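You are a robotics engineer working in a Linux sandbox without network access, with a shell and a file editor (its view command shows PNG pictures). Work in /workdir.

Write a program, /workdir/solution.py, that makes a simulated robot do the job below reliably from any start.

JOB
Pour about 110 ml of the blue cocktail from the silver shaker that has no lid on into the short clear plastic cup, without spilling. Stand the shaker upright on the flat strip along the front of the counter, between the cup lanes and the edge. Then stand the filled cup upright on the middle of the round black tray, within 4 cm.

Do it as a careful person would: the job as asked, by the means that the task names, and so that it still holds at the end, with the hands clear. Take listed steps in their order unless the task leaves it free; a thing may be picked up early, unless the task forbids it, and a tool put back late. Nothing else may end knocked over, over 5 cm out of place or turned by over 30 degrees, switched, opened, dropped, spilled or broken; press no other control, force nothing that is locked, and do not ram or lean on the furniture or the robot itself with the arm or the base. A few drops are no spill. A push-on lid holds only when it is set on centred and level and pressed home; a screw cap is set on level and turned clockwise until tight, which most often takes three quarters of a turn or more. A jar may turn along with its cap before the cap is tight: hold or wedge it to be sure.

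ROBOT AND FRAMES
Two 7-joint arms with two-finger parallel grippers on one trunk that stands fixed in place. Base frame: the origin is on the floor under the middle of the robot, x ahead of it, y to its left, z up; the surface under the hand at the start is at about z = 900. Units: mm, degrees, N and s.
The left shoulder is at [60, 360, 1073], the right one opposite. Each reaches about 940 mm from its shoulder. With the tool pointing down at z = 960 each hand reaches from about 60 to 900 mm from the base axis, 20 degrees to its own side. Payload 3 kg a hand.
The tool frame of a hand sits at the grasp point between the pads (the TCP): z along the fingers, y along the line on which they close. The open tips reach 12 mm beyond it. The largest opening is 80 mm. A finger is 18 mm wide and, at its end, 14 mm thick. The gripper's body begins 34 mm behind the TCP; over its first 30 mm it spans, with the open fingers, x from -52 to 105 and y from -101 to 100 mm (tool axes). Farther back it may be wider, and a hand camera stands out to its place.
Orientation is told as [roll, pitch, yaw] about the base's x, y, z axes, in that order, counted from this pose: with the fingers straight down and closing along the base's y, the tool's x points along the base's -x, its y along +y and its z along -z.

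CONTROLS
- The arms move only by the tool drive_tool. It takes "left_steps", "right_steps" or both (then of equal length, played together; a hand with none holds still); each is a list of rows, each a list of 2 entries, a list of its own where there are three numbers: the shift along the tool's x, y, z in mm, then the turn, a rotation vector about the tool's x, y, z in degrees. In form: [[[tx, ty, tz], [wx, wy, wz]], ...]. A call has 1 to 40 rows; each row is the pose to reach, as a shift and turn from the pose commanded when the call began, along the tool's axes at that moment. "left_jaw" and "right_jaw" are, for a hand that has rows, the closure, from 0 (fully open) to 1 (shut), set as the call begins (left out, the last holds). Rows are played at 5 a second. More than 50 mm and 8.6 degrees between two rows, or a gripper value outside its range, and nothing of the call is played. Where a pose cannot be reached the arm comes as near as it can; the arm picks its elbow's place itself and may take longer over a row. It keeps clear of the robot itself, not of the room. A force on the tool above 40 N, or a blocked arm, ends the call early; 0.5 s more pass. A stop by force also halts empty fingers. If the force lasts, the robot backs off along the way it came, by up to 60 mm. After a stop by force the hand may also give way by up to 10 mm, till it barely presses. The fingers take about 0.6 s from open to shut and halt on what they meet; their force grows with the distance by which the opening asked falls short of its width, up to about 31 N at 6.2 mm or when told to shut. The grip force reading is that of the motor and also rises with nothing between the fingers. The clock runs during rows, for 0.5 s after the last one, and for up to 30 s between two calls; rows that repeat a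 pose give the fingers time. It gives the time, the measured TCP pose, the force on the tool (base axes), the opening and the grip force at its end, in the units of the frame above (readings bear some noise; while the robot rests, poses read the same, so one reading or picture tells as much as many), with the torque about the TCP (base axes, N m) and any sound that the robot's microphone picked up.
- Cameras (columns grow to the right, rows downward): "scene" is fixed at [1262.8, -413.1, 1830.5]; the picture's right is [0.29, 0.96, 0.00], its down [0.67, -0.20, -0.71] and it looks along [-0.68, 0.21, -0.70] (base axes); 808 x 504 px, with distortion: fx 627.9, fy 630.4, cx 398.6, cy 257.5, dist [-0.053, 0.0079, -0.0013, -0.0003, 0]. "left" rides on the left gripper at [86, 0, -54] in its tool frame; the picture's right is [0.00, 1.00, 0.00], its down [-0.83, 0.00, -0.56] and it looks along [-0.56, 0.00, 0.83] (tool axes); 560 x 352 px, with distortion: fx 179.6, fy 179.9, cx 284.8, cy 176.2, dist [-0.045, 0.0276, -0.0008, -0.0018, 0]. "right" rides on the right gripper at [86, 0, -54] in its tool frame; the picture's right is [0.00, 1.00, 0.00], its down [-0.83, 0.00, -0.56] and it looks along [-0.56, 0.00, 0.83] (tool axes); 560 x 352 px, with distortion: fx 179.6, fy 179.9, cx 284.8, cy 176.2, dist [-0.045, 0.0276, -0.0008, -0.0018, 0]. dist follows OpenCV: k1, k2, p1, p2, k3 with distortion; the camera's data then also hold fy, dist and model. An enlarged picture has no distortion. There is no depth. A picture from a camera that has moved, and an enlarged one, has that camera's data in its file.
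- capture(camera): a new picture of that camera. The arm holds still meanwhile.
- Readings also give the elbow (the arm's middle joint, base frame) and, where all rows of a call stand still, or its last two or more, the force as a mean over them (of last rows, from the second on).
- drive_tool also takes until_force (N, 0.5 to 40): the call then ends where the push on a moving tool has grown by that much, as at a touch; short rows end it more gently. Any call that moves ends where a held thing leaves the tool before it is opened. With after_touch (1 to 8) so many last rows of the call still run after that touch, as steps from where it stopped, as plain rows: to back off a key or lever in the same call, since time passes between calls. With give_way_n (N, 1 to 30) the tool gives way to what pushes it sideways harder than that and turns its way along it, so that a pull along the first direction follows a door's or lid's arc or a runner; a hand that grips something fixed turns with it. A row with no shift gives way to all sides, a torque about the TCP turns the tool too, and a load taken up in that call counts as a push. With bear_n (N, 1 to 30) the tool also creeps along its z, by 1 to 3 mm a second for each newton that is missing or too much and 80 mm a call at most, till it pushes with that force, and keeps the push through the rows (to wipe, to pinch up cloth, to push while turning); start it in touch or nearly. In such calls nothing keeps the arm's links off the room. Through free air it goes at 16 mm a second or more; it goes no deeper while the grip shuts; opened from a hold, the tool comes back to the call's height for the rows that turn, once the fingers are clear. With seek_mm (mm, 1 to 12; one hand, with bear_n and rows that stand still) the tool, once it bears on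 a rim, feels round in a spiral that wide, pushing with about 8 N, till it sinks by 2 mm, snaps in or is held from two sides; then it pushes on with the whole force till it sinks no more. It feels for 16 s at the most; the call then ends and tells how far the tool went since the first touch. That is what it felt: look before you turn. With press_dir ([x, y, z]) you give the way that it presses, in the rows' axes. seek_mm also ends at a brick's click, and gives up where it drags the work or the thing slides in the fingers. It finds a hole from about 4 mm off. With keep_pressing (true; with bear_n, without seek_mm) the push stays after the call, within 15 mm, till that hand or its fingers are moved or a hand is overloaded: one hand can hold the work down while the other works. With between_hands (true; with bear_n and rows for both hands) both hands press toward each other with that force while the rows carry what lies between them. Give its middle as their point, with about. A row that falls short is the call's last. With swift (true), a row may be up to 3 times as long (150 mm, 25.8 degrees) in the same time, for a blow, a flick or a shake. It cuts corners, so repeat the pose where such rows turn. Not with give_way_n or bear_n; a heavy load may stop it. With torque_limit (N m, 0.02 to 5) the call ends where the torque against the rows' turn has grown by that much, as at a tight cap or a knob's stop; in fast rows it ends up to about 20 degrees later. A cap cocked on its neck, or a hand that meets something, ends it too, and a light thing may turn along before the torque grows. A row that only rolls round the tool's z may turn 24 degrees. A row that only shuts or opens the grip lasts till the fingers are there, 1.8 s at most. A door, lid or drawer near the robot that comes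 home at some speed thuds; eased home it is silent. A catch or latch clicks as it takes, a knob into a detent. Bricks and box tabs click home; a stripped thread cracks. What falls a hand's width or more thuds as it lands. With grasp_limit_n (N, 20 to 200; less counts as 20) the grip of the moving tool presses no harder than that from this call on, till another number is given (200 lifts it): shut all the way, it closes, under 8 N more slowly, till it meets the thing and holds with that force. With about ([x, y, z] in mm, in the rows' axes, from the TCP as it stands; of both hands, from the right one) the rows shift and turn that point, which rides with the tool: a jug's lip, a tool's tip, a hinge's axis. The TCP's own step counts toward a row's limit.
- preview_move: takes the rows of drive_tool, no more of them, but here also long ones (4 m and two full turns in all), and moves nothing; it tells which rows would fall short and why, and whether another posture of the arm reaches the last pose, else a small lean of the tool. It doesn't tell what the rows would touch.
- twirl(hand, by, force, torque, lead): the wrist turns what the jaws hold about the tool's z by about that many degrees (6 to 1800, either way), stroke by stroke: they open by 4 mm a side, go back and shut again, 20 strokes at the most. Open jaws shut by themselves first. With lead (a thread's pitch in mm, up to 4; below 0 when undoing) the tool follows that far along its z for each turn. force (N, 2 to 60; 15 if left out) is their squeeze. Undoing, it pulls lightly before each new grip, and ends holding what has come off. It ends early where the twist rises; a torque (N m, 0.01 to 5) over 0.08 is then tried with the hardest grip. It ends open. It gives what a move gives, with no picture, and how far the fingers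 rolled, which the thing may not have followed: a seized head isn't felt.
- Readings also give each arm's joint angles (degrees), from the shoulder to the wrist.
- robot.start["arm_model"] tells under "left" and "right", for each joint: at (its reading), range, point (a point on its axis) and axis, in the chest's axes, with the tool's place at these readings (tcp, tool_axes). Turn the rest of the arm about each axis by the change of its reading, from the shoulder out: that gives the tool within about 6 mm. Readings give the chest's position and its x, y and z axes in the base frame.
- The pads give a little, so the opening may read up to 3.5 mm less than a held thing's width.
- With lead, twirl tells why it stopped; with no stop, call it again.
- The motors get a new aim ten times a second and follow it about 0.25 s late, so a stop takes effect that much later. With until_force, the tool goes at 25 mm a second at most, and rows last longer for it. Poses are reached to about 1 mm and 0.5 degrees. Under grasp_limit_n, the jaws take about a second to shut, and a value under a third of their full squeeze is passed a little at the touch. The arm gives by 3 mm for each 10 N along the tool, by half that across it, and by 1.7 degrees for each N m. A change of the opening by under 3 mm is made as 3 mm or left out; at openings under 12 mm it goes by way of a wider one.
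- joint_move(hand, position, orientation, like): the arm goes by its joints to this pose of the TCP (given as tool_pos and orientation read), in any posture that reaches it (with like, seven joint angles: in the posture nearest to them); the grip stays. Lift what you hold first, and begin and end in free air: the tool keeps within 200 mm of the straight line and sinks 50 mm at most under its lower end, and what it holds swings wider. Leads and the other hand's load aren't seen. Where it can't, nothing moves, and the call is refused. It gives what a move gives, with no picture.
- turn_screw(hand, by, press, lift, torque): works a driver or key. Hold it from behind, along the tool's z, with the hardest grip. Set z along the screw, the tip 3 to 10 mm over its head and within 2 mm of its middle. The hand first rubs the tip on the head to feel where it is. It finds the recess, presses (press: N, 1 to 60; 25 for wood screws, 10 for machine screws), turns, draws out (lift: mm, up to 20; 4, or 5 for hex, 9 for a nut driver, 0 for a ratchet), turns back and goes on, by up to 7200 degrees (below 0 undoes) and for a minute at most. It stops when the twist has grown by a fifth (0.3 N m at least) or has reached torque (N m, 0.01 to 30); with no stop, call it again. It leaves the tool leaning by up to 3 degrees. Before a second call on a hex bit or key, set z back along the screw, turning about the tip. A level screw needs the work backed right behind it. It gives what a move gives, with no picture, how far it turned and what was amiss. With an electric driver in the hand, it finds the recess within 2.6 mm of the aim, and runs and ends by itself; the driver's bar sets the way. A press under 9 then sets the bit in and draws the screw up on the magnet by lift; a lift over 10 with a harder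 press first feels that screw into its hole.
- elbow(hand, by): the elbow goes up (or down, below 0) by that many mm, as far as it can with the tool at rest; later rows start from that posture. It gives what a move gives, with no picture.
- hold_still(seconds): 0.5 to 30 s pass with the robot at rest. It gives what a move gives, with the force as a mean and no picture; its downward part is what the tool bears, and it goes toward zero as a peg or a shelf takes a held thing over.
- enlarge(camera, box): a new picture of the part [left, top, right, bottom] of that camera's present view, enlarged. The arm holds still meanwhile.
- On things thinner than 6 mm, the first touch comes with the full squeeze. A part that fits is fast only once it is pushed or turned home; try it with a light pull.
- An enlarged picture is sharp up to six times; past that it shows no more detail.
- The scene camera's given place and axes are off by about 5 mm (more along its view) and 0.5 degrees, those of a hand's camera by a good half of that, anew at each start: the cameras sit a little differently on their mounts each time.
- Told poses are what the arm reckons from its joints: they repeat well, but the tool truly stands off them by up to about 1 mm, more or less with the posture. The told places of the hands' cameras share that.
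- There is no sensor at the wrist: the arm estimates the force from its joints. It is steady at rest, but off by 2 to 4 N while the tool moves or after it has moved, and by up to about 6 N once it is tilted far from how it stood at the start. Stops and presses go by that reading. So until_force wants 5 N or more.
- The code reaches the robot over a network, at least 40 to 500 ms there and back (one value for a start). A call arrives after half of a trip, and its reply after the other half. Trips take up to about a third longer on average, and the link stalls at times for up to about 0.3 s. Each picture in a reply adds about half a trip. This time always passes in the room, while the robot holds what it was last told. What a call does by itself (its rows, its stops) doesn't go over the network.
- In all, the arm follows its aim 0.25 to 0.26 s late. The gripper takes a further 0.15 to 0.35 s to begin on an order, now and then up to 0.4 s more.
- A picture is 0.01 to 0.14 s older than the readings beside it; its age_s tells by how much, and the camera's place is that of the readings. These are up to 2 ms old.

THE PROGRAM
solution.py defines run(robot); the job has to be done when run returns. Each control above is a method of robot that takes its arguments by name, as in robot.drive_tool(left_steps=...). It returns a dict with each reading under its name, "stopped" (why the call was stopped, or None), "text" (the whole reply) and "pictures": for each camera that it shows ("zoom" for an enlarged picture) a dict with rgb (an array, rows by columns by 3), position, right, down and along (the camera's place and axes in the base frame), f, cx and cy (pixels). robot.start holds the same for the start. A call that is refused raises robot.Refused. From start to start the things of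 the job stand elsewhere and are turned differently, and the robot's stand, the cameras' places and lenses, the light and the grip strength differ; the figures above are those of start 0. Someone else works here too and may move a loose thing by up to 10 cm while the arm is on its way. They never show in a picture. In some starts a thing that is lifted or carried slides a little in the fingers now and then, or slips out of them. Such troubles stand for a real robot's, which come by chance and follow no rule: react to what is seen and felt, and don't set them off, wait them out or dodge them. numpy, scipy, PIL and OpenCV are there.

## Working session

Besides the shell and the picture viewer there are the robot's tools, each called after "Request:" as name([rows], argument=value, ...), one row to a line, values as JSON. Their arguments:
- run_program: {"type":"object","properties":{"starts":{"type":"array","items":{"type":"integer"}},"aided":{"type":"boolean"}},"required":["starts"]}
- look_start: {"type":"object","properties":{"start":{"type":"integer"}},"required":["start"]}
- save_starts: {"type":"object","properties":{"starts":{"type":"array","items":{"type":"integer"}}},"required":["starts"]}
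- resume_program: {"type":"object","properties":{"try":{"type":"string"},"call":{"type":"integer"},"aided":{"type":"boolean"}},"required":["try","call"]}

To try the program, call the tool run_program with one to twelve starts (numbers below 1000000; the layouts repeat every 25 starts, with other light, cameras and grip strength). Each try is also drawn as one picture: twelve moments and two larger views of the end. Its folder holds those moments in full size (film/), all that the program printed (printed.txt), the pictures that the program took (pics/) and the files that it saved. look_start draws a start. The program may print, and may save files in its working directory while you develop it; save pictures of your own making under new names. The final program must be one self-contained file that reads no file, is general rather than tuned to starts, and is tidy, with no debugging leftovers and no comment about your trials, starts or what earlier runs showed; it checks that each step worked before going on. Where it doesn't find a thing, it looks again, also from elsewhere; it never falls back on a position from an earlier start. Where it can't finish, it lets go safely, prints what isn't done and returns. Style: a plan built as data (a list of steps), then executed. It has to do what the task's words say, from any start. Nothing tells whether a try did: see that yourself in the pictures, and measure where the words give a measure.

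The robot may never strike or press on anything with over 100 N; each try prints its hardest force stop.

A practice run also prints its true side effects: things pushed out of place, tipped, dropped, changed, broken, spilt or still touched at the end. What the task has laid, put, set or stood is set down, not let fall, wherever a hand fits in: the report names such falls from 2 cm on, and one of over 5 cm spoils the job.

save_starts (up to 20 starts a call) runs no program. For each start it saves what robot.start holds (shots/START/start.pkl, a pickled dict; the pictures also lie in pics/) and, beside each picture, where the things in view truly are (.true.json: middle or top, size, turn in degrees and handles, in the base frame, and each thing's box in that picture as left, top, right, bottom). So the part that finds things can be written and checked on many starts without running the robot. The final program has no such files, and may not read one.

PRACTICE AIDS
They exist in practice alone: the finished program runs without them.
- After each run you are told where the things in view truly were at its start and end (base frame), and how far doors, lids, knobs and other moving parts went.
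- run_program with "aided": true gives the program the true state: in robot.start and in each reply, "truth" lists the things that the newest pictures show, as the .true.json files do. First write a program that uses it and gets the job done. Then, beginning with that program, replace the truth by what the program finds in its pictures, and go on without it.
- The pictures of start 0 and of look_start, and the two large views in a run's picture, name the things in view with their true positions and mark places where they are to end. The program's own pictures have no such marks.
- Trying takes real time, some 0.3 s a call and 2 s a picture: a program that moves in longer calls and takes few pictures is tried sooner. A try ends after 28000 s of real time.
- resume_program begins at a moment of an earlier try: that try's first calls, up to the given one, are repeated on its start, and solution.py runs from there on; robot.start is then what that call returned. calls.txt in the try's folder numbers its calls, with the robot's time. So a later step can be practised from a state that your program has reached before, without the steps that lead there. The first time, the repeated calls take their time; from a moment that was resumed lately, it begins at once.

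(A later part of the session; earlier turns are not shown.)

```bash
cd /workdir && cat mk2.sh && wc -l dev/main.py && cat dev/main.py
```

```text
#!/bin/sh
# ./mk2.sh -> pure; ./mk2.sh hook [extra] -> with dev hook(s)
cp dev/main.py solution.py; for h in "$@"; do cat dev/$h.py >> solution.py; done; python3 -m py_compile solution.py && rm -rf __pycache__
748 dev/main.py
"""Pour 110 ml from the open shaker into the plastic cup, stand the shaker on the
front strip and the cup on the tray.

The left hand works the shaker; the right hand watches the level and then moves the cup.
Things are found by fitting their known outlines to the hand cameras' pictures.
Lengths are in mm and angles in degrees, in the base frame unless said otherwise.
"""
from collections import namedtuple

import cv2
import numpy as np
from scipy.ndimage import map_coordinates
from scipy.spatial.transform import Rotation

TARGET_ML = 110
ML_PER_DEGREE = 17
ATTEMPTS, REGRIPS = 7, 3

COUNTER = 900
STRIP_DEPTH = 250
TRAY_RADIUS, TRAY_RIM, TRAY_FLOOR = 175, 920, 904.5
TRAY_TOLERANCE = 40

# The shaker's measures; heights count from its foot.
SHAKER_HEIGHT, SHAKER_RADIUS, MOUTH_RADIUS = 165, 42, 40.2
RING_HEIGHT, RING_RADIUS, RING_HALF_WIDTH = 134.3, 40, 2
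SHAKER_GRIP, SHAKER_LIFT = 62, 46
SEAT = np.array([0, 0, 5.5])  # where the shaker's axis passes the pads, in tool axes
SEATED_MOUTH = SEAT + [SHAKER_HEIGHT - SHAKER_GRIP, 0, 0]

# The cup's measures; heights count from its foot.
CUP_RIM, CUP_RIM_RADIUS = 75.5, 40.6
CUP_STEP, CUP_STEP_RADIUS = 63.5, 38.6
CUP_GRIP, CUP_LIFT, CUP_DIP = 53, 46, 68
DEPTHS = np.arange(-6, 58, 0.2)

POUR_HEADING, GRIP_TO_POUR, LIP_ABOVE_RIM, DRY_TILT = -95, 48, 23, 60
WATCH_HEADING = 45

# Camera place, tool heading and tool dip from which a thing is looked for.
CUP_LOOKOUTS = [((560, -170, 1110), 15, 64), ((620, -320, 1130), 40, 66), ((640, -190, 1200), 25, 82)]
SHAKER_LOOKOUTS = [((370, 40, 1340), -115, 54), ((440, 160, 1340), -105, 50), ((340, 150, 1340), -125, 45)]

SHOULDERS = {"left": np.array([60, 360, 1073]), "right": np.array([60, -360, 1073])}
NEAR_PLANE = 21
# Outline (y, z) of an open finger pad in tool axes, as the hand's camera sees it.
PAD_OUTLINE = [(56.5, 18), (44.2, 18), (38, 7.3), (37.4, 1.3), (37.4, -9), (45, -9), (56.5, 1.8), (56.5, 18)]

UP = np.array([0.0, 0.0, 1.0])
FINGERS_DOWN = np.diag([-1.0, 1.0, -1.0])

Pose = namedtuple("Pose", "place turn")


class Trouble(Exception):
    """An action did not have the result that it should have."""


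# ---------------------------------------------------------------- geometry

def turn_by(*vector):
    return Rotation.from_rotvec(np.radians(vector)).as_matrix()


def turn_between(first, second):
    return np.degrees(Rotation.from_matrix(first.T @ second).as_rotvec())


def aim(heading, dip, camera_up=False):
    """Tool axes with the fingers along a heading and dipping below level."""
    return (turn_by(0, 0, heading) @ turn_by(0, dip - 90, 0) @ FINGERS_DOWN
            @ turn_by(0, 0, 180 if camera_up else 0))


def toward(heading):
    return np.array([np.cos(np.radians(heading)), np.sin(np.radians(heading)), 0.0])


def bearing(vector):
    return float(np.degrees(np.arctan2(vector[1], vector[0])))


def at_height(point, height):
    return np.array([point[0], point[1], height], float)


def apart(first, second):
    return float(np.linalg.norm(first[:2] - second[:2]))


def unit(vectors):
    return vectors / (np.linalg.norm(vectors, axis=-1, keepdims=True) + 1e-9)


def arc(radius, height=0.0, middle=0.0, half=180.0, count=64):
    angles = np.radians(middle + half * (2 * (np.arange(count) + 0.5) / count - 1))
    return np.stack([radius * np.cos(angles), radius * np.sin(angles), np.full(count, height)], -1)


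def line(start, end, mm, degrees):
    """Poses from start to end, no more than mm and degrees apart."""
    shift, twist = end.place - start.place, turn_between(start.turn, end.turn)
    count = int(np.ceil(max(1, np.linalg.norm(shift) / mm, np.linalg.norm(twist) / degrees)))
    return [Pose(start.place + shift * part, start.turn @ turn_by(*twist * part))
            for part in np.arange(1, count + 1) / count]


# ---------------------------------------------------------------- seeing

class View:
    """A picture, in logarithmic brightness, with its camera's model."""

    def __init__(self, picture, shift=0.0, blur=0.7):
        self.position = np.array(picture["position"], float) + shift
        self.axes = np.array([picture[key] for key in ("right", "down", "along")], float)
        self.focal = np.array([picture["f"], picture.get("fy", picture["f"])])
        self.centre = np.array([picture["cx"], picture["cy"]])
        self.distortion = picture.get("dist")
        self.colour = np.log(cv2.GaussianBlur(picture["rgb"].astype(np.float32), (0, 0), blur) + 8)
        self.grey = self.colour.mean(axis=2)
        self.yellow = self.colour[..., 1] - self.colour[..., 2]
        self.teal = self.colour[..., 1] - self.colour[..., 0]

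    def project(self, points):
        local = (points - self.position) @ self.axes.T
        depth = np.maximum(local[..., 2], 1e-3)
        x, y = local[..., 0] / depth, local[..., 1] / depth
        if self.distortion is not None:
            k1, k2, p1, p2, k3 = self.distortion
            square = x * x + y * y
            scale = 1 + square * (k1 + square * (k2 + square * k3))
            x, y = (x * scale + 2 * p1 * x * y + p2 * (square + 2 * x * x),
                    y * scale + 2 * p2 * x * y + p1 * (square + 2 * y * y))
        return np.stack([x, y], -1) * self.focal + self.centre

    def at(self, points, image=None):
        return sample(self.grey if image is None else image, self.project(points))

    def across(self, curves, offsets):
        """Brightness along curves, at offsets in pixels square to them."""
        pixels = self.project(curves)
        normals = unit(np.gradient(pixels, axis=-2)[..., ::-1] * [1, -1])
        return [sample(self.grey, pixels + offset * normals) for offset in offsets]


def sample(image, pixels):
    return map_coordinates(image, [pixels[..., 1], pixels[..., 0]], order=1, cval=np.nan)


def votes(contrast, scale):
    """From -1 to 1 for each point of an outline; 0 outside the picture."""
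    return np.nan_to_num(np.tanh(contrast / scale))


def search(score, middle, span, step, finest):
    """The best-scoring point within span of middle, and its score, from ever finer grids."""
    best, span, step = (np.array(given, float) for given in (middle, span, step))
    while True:
        ticks = [np.arange(-(reach // size), reach // size + 1) * size for reach, size in zip(span, step)]
        grid = best + np.stack(np.meshgrid(*ticks), -1).reshape(-1, len(best))
        scores = np.concatenate([score(part) for part in np.array_split(grid, len(grid) // 3000 + 1)])
        best = grid[np.argmax(scores)]
        if step.max() <= finest:
            return best, float(scores.max())
        step = step / 2
        span = np.where(span > 0, 3 * step, 0)


def dark_line(view, curves):
    before, middle, after = view.across(curves, (-2.3, 0, 2.3))
    return votes(np.minimum(before, after) / 2 + (before + after) / 4 - middle, 0.08).mean(axis=-1)


def dark_disc(view, centres, radius, margin, spokes=arc(1)):
    inside, outside = (view.at(centres[:, None] + (radius + side * margin) * spokes) for side in (-1, 1))
    return votes(outside - inside, 0.5).mean(axis=-1)


def held_mouth(view, hand, mouths):
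    """How well the held shaker's dark mouth shows at these places (tool axes)."""
    sideways = np.array([0, 1, 0])
    spokes = arc(1)[:, :1] * sideways + arc(1)[:, 1:2] * np.cross(unit(mouths - SEAT), sideways)[:, None]
    return dark_disc(view, hand.place + mouths @ hand.turn.T, MOUTH_RADIUS, 1.2, spokes @ hand.turn.T)


def cup_rim(view, feet):
    return dark_line(view, feet[:, None] + arc(CUP_RIM_RADIUS, CUP_RIM))


def cup_step(view, feet):
    facing = bearing(view.position - feet[0])
    return dark_line(view, feet[:, None] + arc(CUP_STEP_RADIUS, CUP_STEP, facing, 85, 32))


def cocktail(view, feet):
    """How well the liquid's left and right ends show in a cup at these places."""
    depths = np.tile(np.linspace(8, 24, 9), 2)[:, None]
    sides = np.repeat([1, -1], 9)[:, None] * toward(bearing(feet[0] - view.position) + 90)
    inside, outside = (view.at(feet[:, None] + depths * UP + (inner_radius(depths) + margin) * sides, view.teal)
                       for margin in (-3, 6))
    return votes(inside - outside, 0.1).mean(axis=-1)


def gold_ring(view, centres):
    """How well the upright shaker's gold ring shows at these centres, judged by its worse half."""
    front = (view.position - centres) * [1, 1, 0]
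    visible = np.arccos(np.minimum(RING_RADIUS / np.linalg.norm(front, axis=-1, keepdims=True), 1))
    angles = (visible * np.linspace(-1, 1, 40))[..., None]
    front = unit(front)[:, None]
    points = centres[:, None] + RING_RADIUS * (np.cos(angles) * front + np.sin(angles) * np.cross(UP, front))
    below, lower, upper, above = (view.at(points + part * RING_HALF_WIDTH * UP, view.yellow)
                                  for part in (-1.6, -0.4, 0.4, 1.6))
    shown = (points - view.position) @ view.axes[2] > NEAR_PLANE
    band = votes(np.minimum(lower - below, upper - above), 0.05) * shown
    return band.reshape(len(centres), 2, -1).mean(axis=-1).min(axis=-1)


def counter_edge(view):
    """The x of the counter's front edge, with the dark floor before it, and its score."""
    along = np.linspace([0, -250, 0], [0, 250, 0], 50)

    def score(middles):
        floor, top = (view.at(middles[:, None] + along + [side, 0, 0]) for side in (-6, 6))
        return votes(top - floor, 0.5).mean(axis=-1)

    middle, found = search(score, [230, 0, COUNTER], [150, 0, 0], [2, 2, 2], 2)
    return middle[0], found


def tray_middle(view):
    return search(lambda centres: dark_disc(view, centres, TRAY_RADIUS, 7),
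                  [420, -400, TRAY_RIM], [240, 350, 0], [6, 6, 6], 1)


def camera_offset(view, pose):
    """How far a hand's camera sits from its told place (tool axes), judged by the open pads."""
    corners = np.array([(-2, y, z) for y, z in PAD_OUTLINE])
    sides = np.linspace(corners[:-1], corners[1:], 8, axis=1)[:, 1:-1]
    sides = np.concatenate([sides, sides[:, ::-1] * [1, -1, 1]])

    def score(offsets):
        inside, outside = view.across(pose.place + (sides - offsets[:, None, None]) @ pose.turn.T, (1.2, -1.2))
        return votes(outside - inside, 0.5).mean(axis=(-2, -1))

    return search(score, [0, 0, 0], [9, 9, 9], [1, 1, 1], 0.15)


def inner_radius(depth):
    return 29.3 + 0.13 * depth


def far_wall(view, foot):
    """The colours on the cup's far wall: one row for each of DEPTHS."""
    away = bearing(foot - view.position)
    points = np.array([foot + arc(inner_radius(depth), 1.5 + depth, away, 55, 45) for depth in DEPTHS])
    return np.stack([view.at(points, view.colour[..., channel]) for channel in range(3)], -1)


def millilitres(wall, dry_wall):
    """What the cup holds, from how far up its far wall has turned dark and blue."""
    change = np.nan_to_num(wall - dry_wall)
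    change -= np.median(change[DEPTHS > 50], axis=(0, 1))
    dark, blue = -change[..., 0], change[..., 1:].mean(axis=-1) - change[..., 0]
    wet = np.median(np.clip(dark / 0.3, 0, 1) + np.clip(blue / 0.12, 0, 1), axis=1) / 2
    depth = max(DEPTHS[np.argmax(np.cumsum(wet - 0.45))], 0.0)
    low, high = inner_radius(0), inner_radius(depth)
    return np.pi * depth * (low * low + low * high + high * high) / 3000


# ---------------------------------------------------------------- moving

class Arm:
    """One arm with its gripper and camera."""

    def __init__(self, robot, side):
        self.robot, self.side = robot, side
        self.note(robot.start)
        self.commanded = self.pose
        self.shut = False
        self.lens, self.lens_pose = View(robot.start["pictures"][side]), self.pose
        self.camera = self.pose.turn.T @ (self.lens.position - self.pose.place)
        offset, score = camera_offset(self.lens, self.pose)
        self.offset = offset if score > 0.5 else np.zeros(3)

    def note(self, reply):
        turn = Rotation.from_euler("xyz", reply[self.side + "_orientation"], degrees=True).as_matrix()
        self.pose = Pose(np.array(reply[self.side + "_tool_pos"], float), turn @ FINGERS_DOWN)
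        self.width = reply[self.side + "_width"]

    @property
    def holding(self):
        return self.shut and self.width > 62

    def play(self, poses, origin, **options):
        """Drive through poses, counted from origin; gives the reason if the robot stopped."""
        for first in range(0, len(poses), 40):
            part = poses[first:first + 40]
            rows = [[(origin.turn.T @ (pose.place - origin.place)).tolist(),
                     turn_between(origin.turn, pose.turn).tolist()] for pose in part]
            reply = self.robot.drive_tool(**{self.side + "_steps": rows}, **options)
            self.note(reply)
            origin = self.commanded = self.pose if reply["stopped"] else part[-1]
            if reply["stopped"]:
                return reply["stopped"]
        return None

    def follow(self, poses, origin):
        stopped = self.play(poses, origin)
        if stopped:
            raise Trouble(f"the {self.side} arm was stopped: {stopped}")
        if (np.linalg.norm(self.pose.place - poses[-1].place) > 8
                or np.linalg.norm(turn_between(self.pose.turn, poses[-1].turn)) > 4):
            raise Trouble(f"the {self.side} arm fell short of its aim")

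    def move(self, place, turn=None, mm=30, degrees=6):
        end = Pose(place, self.pose.turn if turn is None else turn)
        self.follow(line(self.pose, end, mm, degrees), self.pose)

    def move_camera(self, place, turn):
        self.move(np.array(place, float) - turn @ self.camera, turn)

    def grip(self, shut, **options):
        self.shut = shut
        self.play([self.pose] * 7, self.pose, **{self.side + "_jaw": int(shut)}, **options)

    def lower(self, expected, lowest):
        """Go down until the held thing stands; a touch well above the expected height is tried again."""
        end = Pose(at_height(self.pose.place, lowest), self.pose.turn)
        for force in (7, 10):
            self.play(line(self.pose, end, 4, 6), self.pose, until_force=force)
            if self.pose.place[2] < expected + 8:
                return

    def withdraw(self, back=85):
        """Open, draw the fingers straight back from what stood between them, and rise."""
        if self.shut:
            self.grip(False)
        if self.pose.place[2] < COUNTER + 180:
            behind = Pose(self.pose.place - back * toward(bearing(self.pose.turn[:, 2])), self.pose.turn)
            above = Pose(at_height(behind.place, COUNTER + 230), behind.turn)
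            self.play(line(self.pose, behind, 7, 6) + line(behind, above, 25, 6), self.pose)

    def look(self, point=None, half=None, blur=0.7):
        """The camera's whole view, or the part within half pixels above and below a point."""
< truncated lines 350-379 >
...----------------------------------------------- finding the things

def measure_cup(job, guess, heading):
    job.right.move_camera(guess + 190 * (UP - toward(heading)), aim(heading, 50))
    view = job.right.look(guess + 40 * UP, 55)
    foot, score = search(lambda feet: cup_rim(view, feet), guess, [10, 10, 5], [1, 1, 0.5], 0.15)
    return foot if score > 0.55 else None


def find_cup(job, heading):
    """Measure the cup where it was last seen; if it is not there, search the lanes' ends."""
    job.watched = None
    foot = None if job.cup is None else measure_cup(job, job.cup, heading)
    area = np.array([850, -70, COUNTER - 3])
    for place, lookout_heading, dip in CUP_LOOKOUTS:
        if foot is not None:
            break
        job.right.move_camera(place, aim(lookout_heading, dip))
        view = job.right.look(area + CUP_RIM * UP, 88)
        guess, score = search(lambda feet: cup_rim(view, feet), area, [200, 240, 3], [2.5, 2.5, 3], 0.5)
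        if score > 0.45:
            foot = measure_cup(job, guess, heading)
    if foot is None:
        raise Trouble("the cup is not to be seen")
    job.cup = foot


def watch_cup(job):
    """Hold the right camera beside the cup, where it sees the level."""
    if job.watched is not None:
        return
    find_cup(job, WATCH_HEADING)
    job.right.move_camera(job.cup + 105 * UP - 190 * toward(WATCH_HEADING), aim(WATCH_HEADING, 50))
    view = job.right.look(job.cup + 45 * UP, 55)
    plane = np.array([toward(WATCH_HEADING + 90), UP])
    shift, score = search(lambda shifts: cup_step(view, job.cup + shifts @ plane), [0, 0], [4, 4], [0.4, 0.4], 0.1)
    if score < 0.35:
        raise Trouble("the cup is not where it was measured")
    job.watched = job.cup + shift @ plane


def view_of_cup(job):
    view = job.right.look(job.cup + 45 * UP, 55)
    _, score = search(lambda feet: cup_step(view, feet), job.watched, [1, 1, 1], [0.5, 0.5, 0.5], 0.5)
    if score < 0.25:
        raise Trouble("the cup has moved")
    return view


def side_heading(foot):
    """A heading for a level grip on the shaker that leaves the wrist room from the shoulder."""
    distance, hand, room = apart(foot, SHOULDERS["left"]), 213, 370
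    swing = np.arccos(np.clip((distance ** 2 + hand ** 2 - room ** 2) / (2 * distance * hand), -1, 1))
    return bearing(foot - SHOULDERS["left"]) - max(50, np.degrees(swing))


def measure_shaker(job, guess):
    """The foot of the upright, open shaker near guess, from a look into its mouth."""
    heading, mouth = side_heading(guess), at_height(guess, COUNTER + SHAKER_HEIGHT)
    job.left.move_camera(mouth + 185 * UP - 70 * toward(heading), aim(heading, 25, camera_up=True))
    view = job.left.look(mouth, 70)
    mouth, score = search(lambda centres: dark_disc(view, centres, MOUTH_RADIUS, 1.5),
                          mouth, [45, 45, 0], [1, 1, 1], 0.25)
    return at_height(mouth, COUNTER) if score > 0.65 else None


def surveys(job):
    """Views of the counter from above, each with the shaker's foot if it shows."""
    for place, heading, dip in SHAKER_LOOKOUTS:
        job.left.move_camera(place, aim(heading, dip, camera_up=True))
        view = job.left.look()
        mouth, score = search(lambda centres: dark_disc(view, centres, MOUTH_RADIUS, 4),
                              [380, 10, COUNTER + SHAKER_HEIGHT], [240, 240, 0], [4, 4, 4], 1)
        yield view, at_height(mouth, COUNTER) if score > 0.7 else None


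def choose_spot(job):
    """Find the strip, and on it a place for the shaker that is well clear of the tray."""
    for view, job.shaker in surveys(job):
        job.edge, score = counter_edge(view)
        if score > 0.45:
            tray, score = tray_middle(view)
            clear = tray[1] + TRAY_RADIUS + 150 if score > 0.3 else -np.inf
            job.spot = np.array([job.edge + STRIP_DEPTH / 2, max(20, clear), COUNTER])
            return
    raise Trouble("the counter's edge is not to be seen")


def find_shaker(job):
    foot = None if job.shaker is None else measure_shaker(job, job.shaker)
    if foot is None:
        measured = (measure_shaker(job, guess) for _, guess in surveys(job) if guess is not None)
        foot = next((found for found in measured if found is not None), None)
    if foot is None:
        raise Trouble("the shaker is not to be seen standing upright")
    job.shaker = foot


def find_tray(job):
    middle, score = tray_middle(job.left.look())
    if score < 0.45:
        middle, score = tray_middle(View(job.robot.capture(camera="scene")["pictures"]["scene"]))
    if score < 0.45:
        raise Trouble("the tray is not to be seen")
    job.tray = at_height(middle, TRAY_FLOOR)


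# ---------------------------------------------------------------- the shaker

def pick_shaker(job):
    arm = job.left
    if arm.holding:
        return
    find_shaker(job)
    heading = side_heading(job.shaker)
    ahead, turn, grasp = toward(heading), aim(heading, 0, camera_up=True), job.shaker + SHAKER_GRIP * UP
    arm.move(grasp - 90 * ahead + 150 * UP, turn)
    arm.move(grasp - 90 * ahead, turn, mm=20)
    view = arm.look()
    _, score = search(lambda centres: gold_ring(view, centres),
                      job.shaker + RING_HEIGHT * UP, [3, 3, 3], [1.5, 1.5, 0.5], 0.75)
    if score < 0.27:
        raise Trouble("the shaker has moved")
    arm.move(grasp - 45 * ahead, turn, mm=10)
    arm.move(grasp - 3 * ahead, turn, mm=4)
    arm.grip(True)
    if not arm.holding:
        raise Trouble("the fingers missed the shaker")
    job.mouth = SEATED_MOUTH
    arm.move(arm.pose.place + SHAKER_LIFT * UP, turn, mm=5)


def check_shaker_held(job):
    if not job.left.holding:
        raise Trouble("the shaker has slipped out of the fingers")


def check_grip(job):
    """See how far the upright shaker has slid down; the poses allow for a little, more wants a new grip."""
    check_shaker_held(job)
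    view, hand = job.left.look(blur=1.2), job.left.pose
    ring, score = search(lambda rings: gold_ring(view, hand.place + rings @ hand.turn.T),
                         SEAT + [42, 0, 0], [34, 2, 2.5], [0.8, 1, 0.8], 0.2)
    if score > 0.1:
        job.mouth = SEAT + [ring[0] + SHAKER_HEIGHT - RING_HEIGHT, 0, 0]
    if job.regrips < REGRIPS and (score < 0.1 or job.mouth[0] < SEATED_MOUTH[0] - 14):
        job.regrips += 1
        raise Trouble("the shaker has slid in the fingers")


def see_mouth(job):
    """Measure with the watching camera how the tilted shaker lies in the fingers."""
    check_shaker_held(job)
    hand = job.left.pose
    view = job.right.look(hand.place + hand.turn @ job.mouth, 75)
    mouth, score = search(lambda mouths: held_mouth(view, hand, mouths), job.mouth, [36, 0, 27], [1.5, 1.5, 1.5], 0.1)
    if score < 0.55:
        raise Trouble("the shaker's mouth is not to be seen")
    job.mouth = mouth


def pouring_pose(job, tilt):
    """The hand's pose with the shaker tilted: its foot stays off the counter and its lip comes over the cup."""
    frame = turn_by(0, 0, POUR_HEADING) @ turn_by(0, tilt, 0)
    lean = np.degrees(np.arctan2(job.mouth[2] - SEAT[2], job.mouth[0]))
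    turn = frame @ aim(GRIP_TO_POUR, -lean, camera_up=True)
    height = max(job.cup[2] + CUP_RIM + LIP_ABOVE_RIM,
                 COUNTER + SHAKER_LIFT + SHAKER_HEIGHT * np.cos(np.radians(tilt)))
    lip = at_height(job.cup, height) - (12 + 70 * max(0, 1 - tilt / 45)) * toward(POUR_HEADING)
    return Pose(lip - SHAKER_RADIUS * frame[:, 0] - turn @ job.mouth, turn)


def tilt_through(job, *legs):
    """Each leg is (tilt, degrees a row, rows of rest at its end); a new slide is made up for first."""
    arm, tilts = job.left, [job.tilt]
    for end, pace, rest in legs:
        count = int(np.ceil(abs(end - tilts[-1]) / pace))
        tilts += list(np.linspace(tilts[-1], end, count + 1)[1:]) + [end] * rest
    poses = [pouring_pose(job, tilt) for tilt in tilts]
    try:
        arm.follow(line(arm.commanded, poses[0], 5, 2.5)[:-1] + poses[1:], arm.commanded)
    finally:
        job.tilt = float(np.degrees(np.arccos(min(arm.pose.turn[2] @ unit(job.mouth - SEAT), 1))))
    job.tilt = tilts[-1]


def carry_shaker(job):
    view_of_cup(job)
    job.left.move(*pouring_pose(job, 0), mm=20, degrees=4)


def tip_shaker(job):
    """Tip the shaker over the cup as far as it goes without running."""
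    view_of_cup(job)
    tilt_through(job, (DRY_TILT, 3, 0))
    job.peak = max(DRY_TILT, job.peak - 2)


def pour(job):
    """Tilt on in shrinking steps; near the end, pour in doses and let the level settle for each reading."""
    wall = far_wall(view_of_cup(job), job.watched)
    if job.ml < 1:
        job.dry_wall = wall
    job.ml, rise = millilitres(wall, job.dry_wall), 0.0
    running = False
    while job.ml < TARGET_ML - 4:
        see_mouth(job)
        missing = (TARGET_ML - job.ml) / ML_PER_DEGREE
        if running:
            step = 0.45 * (missing - 0.6 * rise / ML_PER_DEGREE)
        else:
            step = max(0.7 * missing, 0.25 if rise > 1 else 0.45)
        job.peak += min(step, 3 if job.peak < 68 else 2)
        if job.peak > 105:
            raise Trouble(f"the shaker gives no more than {job.ml:.0f} ml")
        running = job.ml < 55
        if running:
            tilt_through(job, (job.peak, 0.8, 3))
        else:
            tilt_through(job, (max(job.peak - 1.5, job.tilt), 1.5, 0), (job.peak, 0.8, 5), (job.peak - 6, 1.5, 6))
        ml = millilitres(far_wall(view_of_cup(job), job.watched), job.dry_wall)
        job.ml, rise = ml, max(ml - job.ml, 0.0)


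def right_shaker(job):
    if job.tilt > 0:
        tilt_through(job, (max(job.tilt - 6, 0), 1.5, 1), (0, 3, 0))


def stand_shaker(job):
    arm, heading = job.left, side_heading(job.spot)
    turn = aim(heading, 0, camera_up=True)
    grasp = job.spot + SHAKER_GRIP * UP - turn @ SEAT
    standing = grasp[2] + SEATED_MOUTH[0] - job.mouth[0]
    arm.move(at_height(arm.pose.place, standing + SHAKER_LIFT), mm=8)
    arm.move(at_height(grasp, standing + SHAKER_LIFT), turn, mm=20, degrees=4)
    check_shaker_held(job)
    arm.lower(standing, grasp[2] - 8)
    arm.grip(False)
    job.shaker = job.spot
    # The shaker widens upward: after a slide the fingers come free of it lower down.
    arm.move(grasp - 2 * toward(heading), turn, mm=4)
    arm.withdraw()


def check_shaker(job):
    find_shaker(job)
    if not SHAKER_RADIUS < job.shaker[0] - job.edge < STRIP_DEPTH - SHAKER_RADIUS:
        raise Trouble("the shaker is not on the strip")


# ---------------------------------------------------------------- the cup

def pick_cup(job):
    """Slide the open fingers in from the side, under the rim, which is wider than they open."""
    arm = job.right
    find_cup(job, bearing(job.cup - SHOULDERS["right"]))
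    heading = bearing(job.cup - SHOULDERS["right"])
    turn, grasp = aim(heading, CUP_DIP), job.cup + CUP_GRIP * UP
    arm.move(grasp - 90 * toward(heading) + 80 * UP, turn)
    arm.move(grasp - 75 * toward(heading), turn, mm=15)
    view = arm.look(job.cup + 35 * UP, 80)
    _, score = search(lambda feet: cocktail(view, feet), job.cup, [3, 3, 0], [1, 1, 1], 1)
    if score < 0.4:
        raise Trouble("the filled cup is not before the fingers")
    arm.move(grasp, turn, mm=5)
    arm.grip(True, grasp_limit_n=20)
    if not arm.holding:
        raise Trouble("the fingers missed the cup")
    arm.move(grasp + CUP_LIFT * UP, turn, mm=5)
    check_cup_held(job)


def check_cup_held(job):
    if not job.right.holding:
        raise Trouble("the cup has slipped out of the fingers")


def carry_cup_to(job, foot, heading):
    job.right.move(at_height(foot, job.cup[2] + CUP_GRIP + CUP_LIFT), aim(heading, CUP_DIP), mm=15, degrees=3)
    check_cup_held(job)


def stand_cup_at(job, foot):
    job.right.lower(foot[2] + CUP_GRIP, foot[2] + CUP_GRIP - 7)
    job.right.withdraw()
    job.cup = foot


def carry_cup(job):
    """Bring the cup over the tray, with the hand swung round so that the wrist keeps off the shoulder."""
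    for _ in range(3):
        aimed = job.tray
        swing = 100 if apart(aimed, SHOULDERS["right"]) > 340 else 130
        carry_cup_to(job, aimed, bearing(aimed - SHOULDERS["right"]) + swing)
        find_tray(job)
        if apart(job.tray, aimed) < 15:
            job.tray = aimed
            return
    raise Trouble("the tray keeps moving")


def stand_cup(job):
    stand_cup_at(job, job.tray)


def check_cup(job):
    """Against the black tray the upright cup's rim shows as a bright disc."""
    for shift in (0, 40):
        job.right.move(job.right.pose.place + shift * UP + 10 * UP)
        view = job.right.look()
        middle, tray_score = tray_middle(view)
        rim, cup_score = search(lambda centres: -dark_disc(view, centres, CUP_RIM_RADIUS + 2, 3),
                                job.cup + CUP_RIM * UP, [60, 60, 0], [2, 2, 2], 0.5)
        if tray_score > 0.45 and cup_score > 0.3 and apart(rim, middle) < TRAY_TOLERANCE:
            return
    raise Trouble("the cup is not seen upright on the middle of the tray")


# ---------------------------------------------------------------- the plan

Step = namedtuple("Step", "goal actions attempts", defaults=[ATTEMPTS])

PLAN = [
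    Step("find the cup", [watch_cup]),
    Step("find a place for the shaker on the front strip", [choose_spot]),
    Step(f"pour {TARGET_ML} ml into the cup",
         [watch_cup, pick_shaker, check_grip, carry_shaker, check_grip, tip_shaker, pour, right_shaker]),
    Step("stand the shaker on the front strip", [pick_shaker, stand_shaker, check_shaker]),
    Step("stand the cup on the tray", [find_tray, pick_cup, carry_cup, stand_cup]),
    Step("see the cup stand on the middle of the tray", [check_cup], attempts=1),
]


def let_go(job):
    """Set down whatever the hands hold and take them clear."""
    if job.left.holding:
        right_shaker(job)
        stand_shaker(job)
    if job.right.holding:
        carry_cup_to(job, job.cup, bearing(job.cup - SHOULDERS["right"]))
        stand_cup_at(job, job.cup)
    job.left.withdraw()
    job.right.withdraw()
    job.tilt, job.watched = 0.0, None


def achieve(job, step):
    """Do a step's actions; after trouble, let go and begin the step again."""
    troubles = (Trouble, job.robot.Refused)
    for _ in range(step.attempts):
        try:
            for action in step.actions:
                action(job)
            return True
        except troubles as trouble:
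            print(f"While trying to {step.goal}: {trouble}.")
        for _ in range(3):
            try:
                let_go(job)
                break
            except troubles as trouble:
                print(f"While letting go: {trouble}.")
        else:
            return False
    return False


def run(robot):
    job = Job(robot)
    for index, step in enumerate(PLAN):
        if not achieve(job, step):
            print("Not done: " + "; ".join(left.goal for left in PLAN[index:]) + ".")
            return
    print(f"Done, with {job.ml:.0f} ml in the cup.")
```

```bash
cd /workdir && cat dev/hook.py && ls
```

```text
# ---- dev hook
import pickle as _pk, json as _js, inspect as _in
_LOG=[]; _TXT=[]; _run=run; _search=search; _ml=millilitres
def _who(): return '/'.join(f.function for f in _in.stack(0)[2:5][::-1] if f.function not in('achieve','run','<lambda>','<genexpr>'))
def search(*a):
    b,q=_search(*a); _TXT.append('  %s %s %.2f'%(_who(),np.round(b,1),q)); return b,q
_J=[]
def millilitres(*a):
    v=_ml(*a); _TXT.append('ML %.2f %.1f'%(_J[0].peak,v)); return v
class _R:
    def __init__(s,r): s.r=r; s.start=r.start; s.Refused=r.Refused; s.T={}; s.n=0
    def __getattr__(s,name):
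        def f(**k):
            r=getattr(s.r,name)(**k); s.n+=1
            for t in r.get('truth',[]): s.T[t['name']]=t
            who=_who(); rr={a:b for a,b in r.items() if a not in('pictures','text','truth')}
            for c,p in r.get('pictures',{}).items(): _LOG.append(dict(tag=who,cam=k.get('camera'),pic=p,T=_js.loads(_js.dumps(s.T)),r=rr,n=s.n))
            if name=='drive_tool':
                h='left' if 'left_steps' in k else 'right'
                _TXT.append('%d t%.0f %s %s %s w%.1f %s %s'%(s.n,r['time_s'],who,h,r[h+'_tool_pos'],r[h+'_width'],np.round(r[h+'_joint angles']).astype(int).tolist(),r['stopped'] or ''))
            else: _TXT.append('%d %s %s'%(s.n,name,who))
            return r
        return f
_Job=Job
def Job(r):
    j=_Job(r); _J.append(j); return j
def run(robot):
    try: _run(_R(robot))
    finally:
        _pk.dump(_LOG,open('log.pkl','wb')); open('log.txt','w').write('\n'.join(_TXT)+'\n')
        print(' '.join(t[3:].replace(' ',':') for t in _TXT if t.startswith('ML') and not t.endswith(' 0.0')))
dev
mk.sh
mk2.sh
mont.py
pics
runs
shots
solution.py
start0
summ.py
tl.py
```

```bash
cd /workdir && sed -n 345,382p dev/main.py && ./mk2.sh hook && ls runs | tail -30
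```

```text
        if point is None:
            picture = self.robot.capture(camera=self.side)["pictures"][self.side]
        else:
            in_tool = self.pose.turn.T @ (point - self.pose.place)
            middle = self.lens.project(self.lens_pose.place + self.lens_pose.turn @ in_tool)
            size = np.array(self.lens.grey.shape[::-1])
            reach = half * size / size[1]
            middle = np.clip(middle, reach, size - reach)
            box = [int(edge) for edge in (*(middle - reach), *(middle + reach))]
            picture = self.robot.enlarge(camera=self.side, box=box)["pictures"]["zoom"]
        return View(picture, self.pose.turn @ self.offset, blur)


class Job:
    """The arms and what is known so far."""

    def __init__(self, robot):
        self.robot = robot
        self.left, self.right = Arm(robot, "left"), Arm(robot, "right")
        self.shaker = self.cup = self.tray = None  # middles of their feet
        self.edge = self.spot = None  # the counter's edge and the shaker's place on the strip
        self.mouth = SEATED_MOUTH  # middle of the held shaker's mouth, in tool axes
        self.regrips = 0
        self.tilt = self.peak = 0.0  # the shaker's tilt now, and the most so far
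        self.watched = None  # the cup's foot as the watching camera has it
        self.dry_wall = None
        self.ml = 0.0


# ---------------------------------------------------------------- finding the things

def measure_cup(job, guess, heading):
    job.right.move_camera(guess + 190 * (UP - toward(heading)), aim(heading, 50))
    view = job.right.look(guess + 40 * UP, 55)
    foot, score = search(lambda feet: cup_rim(view, feet), guess, [10, 10, 5], [1, 1, 0.5], 0.15)
    return foot if score > 0.55 else None


015_start13
015_start21
016_start13
017_start21
018_start100
018_start101
018_start102
018_start103
018_start104
018_start105
018_start106
018_start107
018_start108
018_start109
018_start110
018_start111
019_start103
019_start105
019_start110
019_start111
019_start112
019_start114
019_start115
019_start116
020_start117
020_start131
021_start117
022_start105
023_start114
024_start103
```

Request:
run_program(starts=[213,217,218,219,220,221,222,223,224,200])

```text
start 213: the program ran to its end; ended at 159 s after 85 calls; force stops 0; side effects: none; picture: runs/025_start213/film.png
truly, at the start (base frame, mm): cocktail shaker middle [390.0, 20.0, 983.0], turned 174.0 degrees; plastic cup middle [833.0, -73.0, 933.0], turned -90.0 degrees; counter front strip top [310.0, 300.0, 900.0], turned -90.0 degrees; round tray middle [394.0, -415.0, 912.0], turned -40.0 degrees
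truly, at the end (base frame, mm): cocktail shaker middle [307.0, 23.0, 983.0], turned 152.0 degrees; plastic cup middle [397.0, -418.0, 942.0], turned -20.0 degrees; counter front strip top [310.0, 300.0, 900.0], turned -90.0 degrees; round tray middle [394.0, -415.0, 912.0], turned -40.0 degrees
truly, parts that move: fifth cup carrier slides from 0 (shut) to 335 (open) mm: 0 at the start, 0 to 0 on the way, 0 at the end; sixth cup carrier slides from 0 (shut) to 377 (open) mm: 0 at the start, 0 to 0 on the way, 0 at the end; fourth cup carrier slides from 0 (shut) to 319 (open) mm: 0 at the start, 0 to 0 on the way, 0 at the end; third cup carrier slides from 0 (shut) to 318 (open) mm: 0 at the start, 0 to 0 on the way, 0 at the end
Done, with 110 ml in the cup.
76.82:2.2 78.82:48.1 79.73:58.9 80.91:85.3 81.93:99.1 82.38:109.8

start 217: the program ran to its end; ended at 134 s after 82 calls; force stops 0; side effects: none; picture: runs/025_start217/film.png
truly, at the start (base frame, mm): cocktail shaker middle [251.0, 55.0, 983.0], turned -150.0 degrees; plastic cup middle [833.0, -73.0, 933.0], turned -90.0 degrees; counter front strip top [310.0, 300.0, 900.0], turned -90.0 degrees; round tray middle [395.0, -405.0, 912.0], turned 75.0 degrees
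truly, at the end (base frame, mm): cocktail shaker middle [308.0, 22.0, 983.0], turned -132.0 degrees; plastic cup middle [395.0, -404.0, 942.0], turned 12.0 degrees; counter front strip top [310.0, 300.0, 900.0], turned -90.0 degrees; round tray middle [395.0, -405.0, 912.0], turned 75.0 degrees
truly, parts that move: fifth cup carrier slides from 0 (shut) to 335 (open) mm: 0 at the start, 0 to 0 on the way, -0 at the end; sixth cup carrier slides from 0 (shut) to 377 (open) mm: 0 at the start, 0 to 0 on the way, 0 at the end; fourth cup carrier slides from 0 (shut) to 319 (open) mm: 0 at the start, 0 to 0 on the way, 0 at the end; third cup carrier slides from 0 (shut) to 318 (open) mm: 0 at the start, 0 to 0 on the way, 0 at the end
Done, with 110 ml in the cup.
76.82:25.8 78.64:55.7 79.60:83.2 80.71:99.1 81.15:109.8

start 218: the program ran to its end; ended at 136 s after 91 calls; force stops 0; side effects: none; picture: runs/025_start218/film.png
truly, at the start (base frame, mm): cocktail shaker middle [291.0, -7.0, 983.0], turned 83.0 degrees; plastic cup middle [833.0, -123.0, 933.0], turned -90.0 degrees; counter front strip top [310.0, 250.0, 900.0], turned -90.0 degrees; round tray middle [336.0, -367.0, 912.0], turned -170.0 degrees; third cup carrier middle [818.0, 342.0, 886.0], slid to 0.0 (shut 0.0, open 318.0); fourth cup carrier middle [820.0, 110.0, 886.0], slid to 0.0 (shut 0.0, open 319.0)
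truly, at the end (base frame, mm): cocktail shaker middle [306.0, 21.0, 983.0], turned 84.0 degrees; plastic cup middle [340.0, -370.0, 942.0], turned 21.0 degrees; counter front strip top [310.0, 250.0, 900.0], turned -90.0 degrees; round tray middle [336.0, -367.0, 912.0], turned -170.0 degrees
truly, parts that move: third cup carrier slides from 0 (shut) to 318 (open) mm: 0 at the start, 0 to 0 on the way, 0 at the end; fourth cup carrier slides from 0 (shut) to 319 (open) mm: 0 at the start, 0 to 0 on the way, 0 at the end; fifth cup carrier slides from 0 (shut) to 335 (open) mm: 0 at the start, 0 to 0 on the way, 0 at the end; sixth cup carrier slides from 0 (shut) to 377 (open) mm: 0 at the start, 0 to 0 on the way, 0 at the end
Done, with 108 ml in the cup.
78.82:4.3 80.82:35.3 82.31:62.1 83.15:83.9 84.23:94.9 84.85:103.4 85.12:108.4

start 219: the program ran to its end; ended at 141 s after 85 calls; force stops 0; side effects: none; picture: runs/025_start219/film.png
truly, at the start (base frame, mm): cocktail shaker middle [399.0, 66.0, 983.0], turned -9.0 degrees; plastic cup middle [833.0, -73.0, 933.0], turned -90.0 degrees; counter front strip top [310.0, 300.0, 900.0], turned -90.0 degrees; round tray middle [406.0, -399.0, 912.0], turned 153.0 degrees; fourth cup carrier middle [820.0, 160.0, 886.0], slid to 0.0 (shut 0.0, open 319.0); third cup carrier middle [818.0, 392.0, 886.0], slid to 0.0 (shut 0.0, open 318.0)
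truly, at the end (base frame, mm): cocktail shaker middle [309.0, 19.0, 983.0], turned -38.0 degrees; plastic cup middle [410.0, -398.0, 942.0], turned -16.0 degrees; counter front strip top [310.0, 300.0, 900.0], turned -90.0 degrees; round tray middle [406.0, -399.0, 912.0], turned 153.0 degrees
truly, parts that move: fourth cup carrier slides from 0 (shut) to 319 (open) mm: 0 at the start, 0 to 0 on the way, 0 at the end; third cup carrier slides from 0 (shut) to 318 (open) mm: 0 at the start, 0 to 0 on the way, 0 at the end; fifth cup carrier slides from 0 (shut) to 335 (open) mm: 0 at the start, 0 to 0 on the way, 0 at the end; sixth cup carrier slides from 0 (shut) to 377 (open) mm: 0 at the start, 0 to 0 on the way, 0 at the end
Done, with 108 ml in the cup.
78.82:22.4 80.79:57.6 81.62:85.3 82.63:94.9 83.25:107.7

start 220: the program ran to its end; ended at 164 s after 86 calls; force stops 0; side effects: none; picture: runs/025_start220/film.png
truly, at the start (base frame, mm): cocktail shaker middle [345.0, 40.0, 983.0], turned 151.0 degrees; plastic cup middle [833.0, -73.0, 933.0], turned -90.0 degrees; counter front strip top [310.0, 300.0, 900.0], turned -90.0 degrees; round tray middle [397.0, -582.0, 912.0], turned -5.0 degrees
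truly, at the end (base frame, mm): cocktail shaker middle [308.0, 20.0, 983.0], turned 144.0 degrees; plastic cup middle [402.0, -578.0, 942.0], turned -42.0 degrees; counter front strip top [310.0, 300.0, 900.0], turned -90.0 degrees; round tray middle [397.0, -582.0, 912.0], turned -5.0 degrees
truly, parts that move: fifth cup carrier slides from 0 (shut) to 335 (open) mm: 0 at the start, 0 to 0 on the way, 0 at the end; sixth cup carrier slides from 0 (shut) to 377 (open) mm: 0 at the start, 0 to 0 on the way, 0 at the end; fourth cup carrier slides from 0 (shut) to 319 (open) mm: 0 at the start, 0 to 0 on the way, 0 at the end; third cup carrier slides from 0 (shut) to 318 (open) mm: 0 at the start, 0 to 0 on the way, 0 at the end
Done, with 108 ml in the cup.
76.82:3.8 78.82:33.5 80.38:61.4 81.22:88.0 82.12:99.8 82.54:107.7

start 221: the program ran to its end; ended at 140 s after 95 calls; force stops 0; side effects: none; picture: runs/025_start221/film.png
truly, at the start (base frame, mm): cocktail shaker middle [347.0, -22.0, 983.0], turned 78.0 degrees; plastic cup middle [833.0, -73.0, 933.0], turned -90.0 degrees; counter front strip top [310.0, 300.0, 900.0], turned -90.0 degrees; round tray middle [405.0, -400.0, 912.0], turned -82.0 degrees
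truly, at the end (base frame, mm): cocktail shaker middle [306.0, 20.0, 983.0], turned 65.0 degrees; plastic cup middle [406.0, -402.0, 942.0], turned -16.0 degrees; counter front strip top [310.0, 300.0, 900.0], turned -90.0 degrees; round tray middle [405.0, -400.0, 912.0], turned -82.0 degrees
truly, parts that move: fifth cup carrier slides from 0 (shut) to 335 (open) mm: 0 at the start, 0 to 0 on the way, 0 at the end; sixth cup carrier slides from 0 (shut) to 377 (open) mm: 0 at the start, 0 to 0 on the way, 0 at the end; fourth cup carrier slides from 0 (shut) to 319 (open) mm: 0 at the start, 0 to 0 on the way, 0 at the end; third cup carrier slides from 0 (shut) to 318 (open) mm: 0 at the start, 0 to 0 on the way, 0 at the end
Done, with 108 ml in the cup.
80.82:21.2 82.82:53.2 83.82:80.5 84.17:94.2 84.81:99.8 85.23:105.5 85.48:108.4

start 222: the program ran to its end; ended at 165 s after 88 calls; force stops 0; side effects: none; picture: runs/025_start222/film.png
truly, at the start (base frame, mm): cocktail shaker middle [350.0, -4.0, 983.0], turned 169.0 degrees; plastic cup middle [833.0, -73.0, 933.0], turned -90.0 degrees; counter front strip top [310.0, 300.0, 900.0], turned -90.0 degrees; round tray middle [393.0, -401.0, 912.0], turned 155.0 degrees
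truly, at the end (base frame, mm): cocktail shaker middle [307.0, 20.0, 983.0], turned 157.0 degrees; plastic cup middle [393.0, -400.0, 942.0], turned 13.0 degrees; counter front strip top [310.0, 300.0, 900.0], turned -90.0 degrees; round tray middle [393.0, -401.0, 912.0], turned 155.0 degrees
truly, parts that move: fifth cup carrier slides from 0 (shut) to 335 (open) mm: 0 at the start, 0 to 0 on the way, 0 at the end; sixth cup carrier slides from 0 (shut) to 377 (open) mm: 0 at the start, 0 to 0 on the way, 0 at the end; fourth cup carrier slides from 0 (shut) to 319 (open) mm: 0 at the start, 0 to 0 on the way, 0 at the end; third cup carrier slides from 0 (shut) to 318 (open) mm: 0 at the start, 0 to 0 on the way, 0 at the end
Done, with 110 ml in the cup.
76.82:11.0 78.82:46.3 79.95:73.2 80.50:90.8 81.29:97.7 81.79:104.8 82.04:109.8

start 223: the program ran to its end; ended at 226 s after 127 calls; force stops 0; side effects: none; picture: runs/025_start223/film.png
truly, at the start (base frame, mm): cocktail shaker middle [325.0, -42.0, 983.0], turned 87.0 degrees; plastic cup middle [833.0, -123.0, 933.0], turned -90.0 degrees; counter front strip top [310.0, 250.0, 900.0], turned -90.0 degrees; round tray middle [408.0, -454.0, 912.0], turned -118.0 degrees
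truly, at the end (base frame, mm): cocktail shaker middle [307.0, 21.0, 983.0], turned 80.0 degrees; plastic cup middle [411.0, -453.0, 942.0], turned -21.0 degrees; counter front strip top [310.0, 250.0, 900.0], turned -90.0 degrees; round tray middle [408.0, -454.0, 912.0], turned -118.0 degrees
truly, parts that move: fifth cup carrier slides from 0 (shut) to 335 (open) mm: 0 at the start, 0 to 0 on the way, 0 at the end; fourth cup carrier slides from 0 (shut) to 319 (open) mm: 0 at the start, 0 to 0 on the way, 0 at the end; sixth cup carrier slides from 0 (shut) to 377 (open) mm: 0 at the start, 0 to 0 on the way, 0 at the end; third cup carrier slides from 0 (shut) to 318 (open) mm: 0 at the start, 0 to 0 on the way, 0 at the end
While trying to pour 110 ml into the cup: the shaker has slid in the fingers.
While trying to pour 110 ml into the cup: the shaker has slid in the fingers.
Done, with 108 ml in the cup.
76.82:9.3 78.82:46.9 79.90:68.6 80.65:88.0 81.55:97.0 82.09:107.7

start 224: the program ran to its end; ended at 139 s after 90 calls; force stops 0; side effects: none; picture: runs/025_start224/film.png
truly, at the start (base frame, mm): cocktail shaker middle [337.0, -31.0, 983.0], turned 100.0 degrees; plastic cup middle [833.0, -73.0, 933.0], turned -90.0 degrees; counter front strip top [310.0, 300.0, 900.0], turned -90.0 degrees; round tray middle [373.0, -294.0, 912.0], turned -5.0 degrees; fourth cup carrier middle [820.0, 160.0, 886.0], slid to 0.0 (shut 0.0, open 319.0)
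truly, at the end (base frame, mm): cocktail shaker middle [309.0, 20.0, 983.0], turned 91.0 degrees; plastic cup middle [379.0, -298.0, 942.0], turned 31.0 degrees; counter front strip top [310.0, 300.0, 900.0], turned -90.0 degrees; round tray middle [373.0, -294.0, 912.0], turned -5.0 degrees
truly, parts that move: fourth cup carrier slides from 0 (shut) to 319 (open) mm: 0 at the start, 0 to 0 on the way, 0 at the end; fifth cup carrier slides from 0 (shut) to 335 (open) mm: 0 at the start, 0 to 0 on the way, 0 at the end; sixth cup carrier slides from 0 (shut) to 377 (open) mm: 0 at the start, 0 to 0 on the way, 0 at the end; third cup carrier slides from 0 (shut) to 318 (open) mm: 0 at the start, 0 to 0 on the way, 0 at the end
Done, with 109 ml in the cup.
80.82:30.5 82.44:57.0 83.43:89.4 84.27:98.4 84.75:109.1

start 200: the program ran to its end; ended at 127 s after 85 calls; force stops 0; side effects: none; picture: runs/025_start200/film.png
truly, at the start (base frame, mm): cocktail shaker middle [402.0, 38.0, 983.0], turned 32.0 degrees; plastic cup middle [833.0, -24.0, 933.0], turned -90.0 degrees; counter front strip top [310.0, 350.0, 900.0], turned -90.0 degrees; round tray middle [425.0, -402.0, 912.0], turned 134.0 degrees
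truly, at the end (base frame, mm): cocktail shaker middle [307.0, 21.0, 983.0], turned 9.0 degrees; plastic cup middle [428.0, -396.0, 942.0], turned -20.0 degrees; counter front strip top [310.0, 350.0, 900.0], turned -90.0 degrees; round tray middle [425.0, -402.0, 912.0], turned 134.0 degrees
truly, parts that move: fifth cup carrier slides from 0 (shut) to 335 (open) mm: 0 at the start, 0 to 0 on the way, 0 at the end; sixth cup carrier slides from 0 (shut) to 377 (open) mm: 0 at the start, 0 to 0 on the way, 0 at the end; fourth cup carrier slides from 0 (shut) to 319 (open) mm: 0 at the start, 0 to 0 on the way, 0 at the end; third cup carrier slides from 0 (shut) to 318 (open) mm: 0 at the start, 0 to 0 on the way, 0 at the end
Done, with 109 ml in the cup.
76.82:13.2 78.82:43.8 80.09:67.9 80.82:92.9 81.53:101.3 81.89:109.1
```

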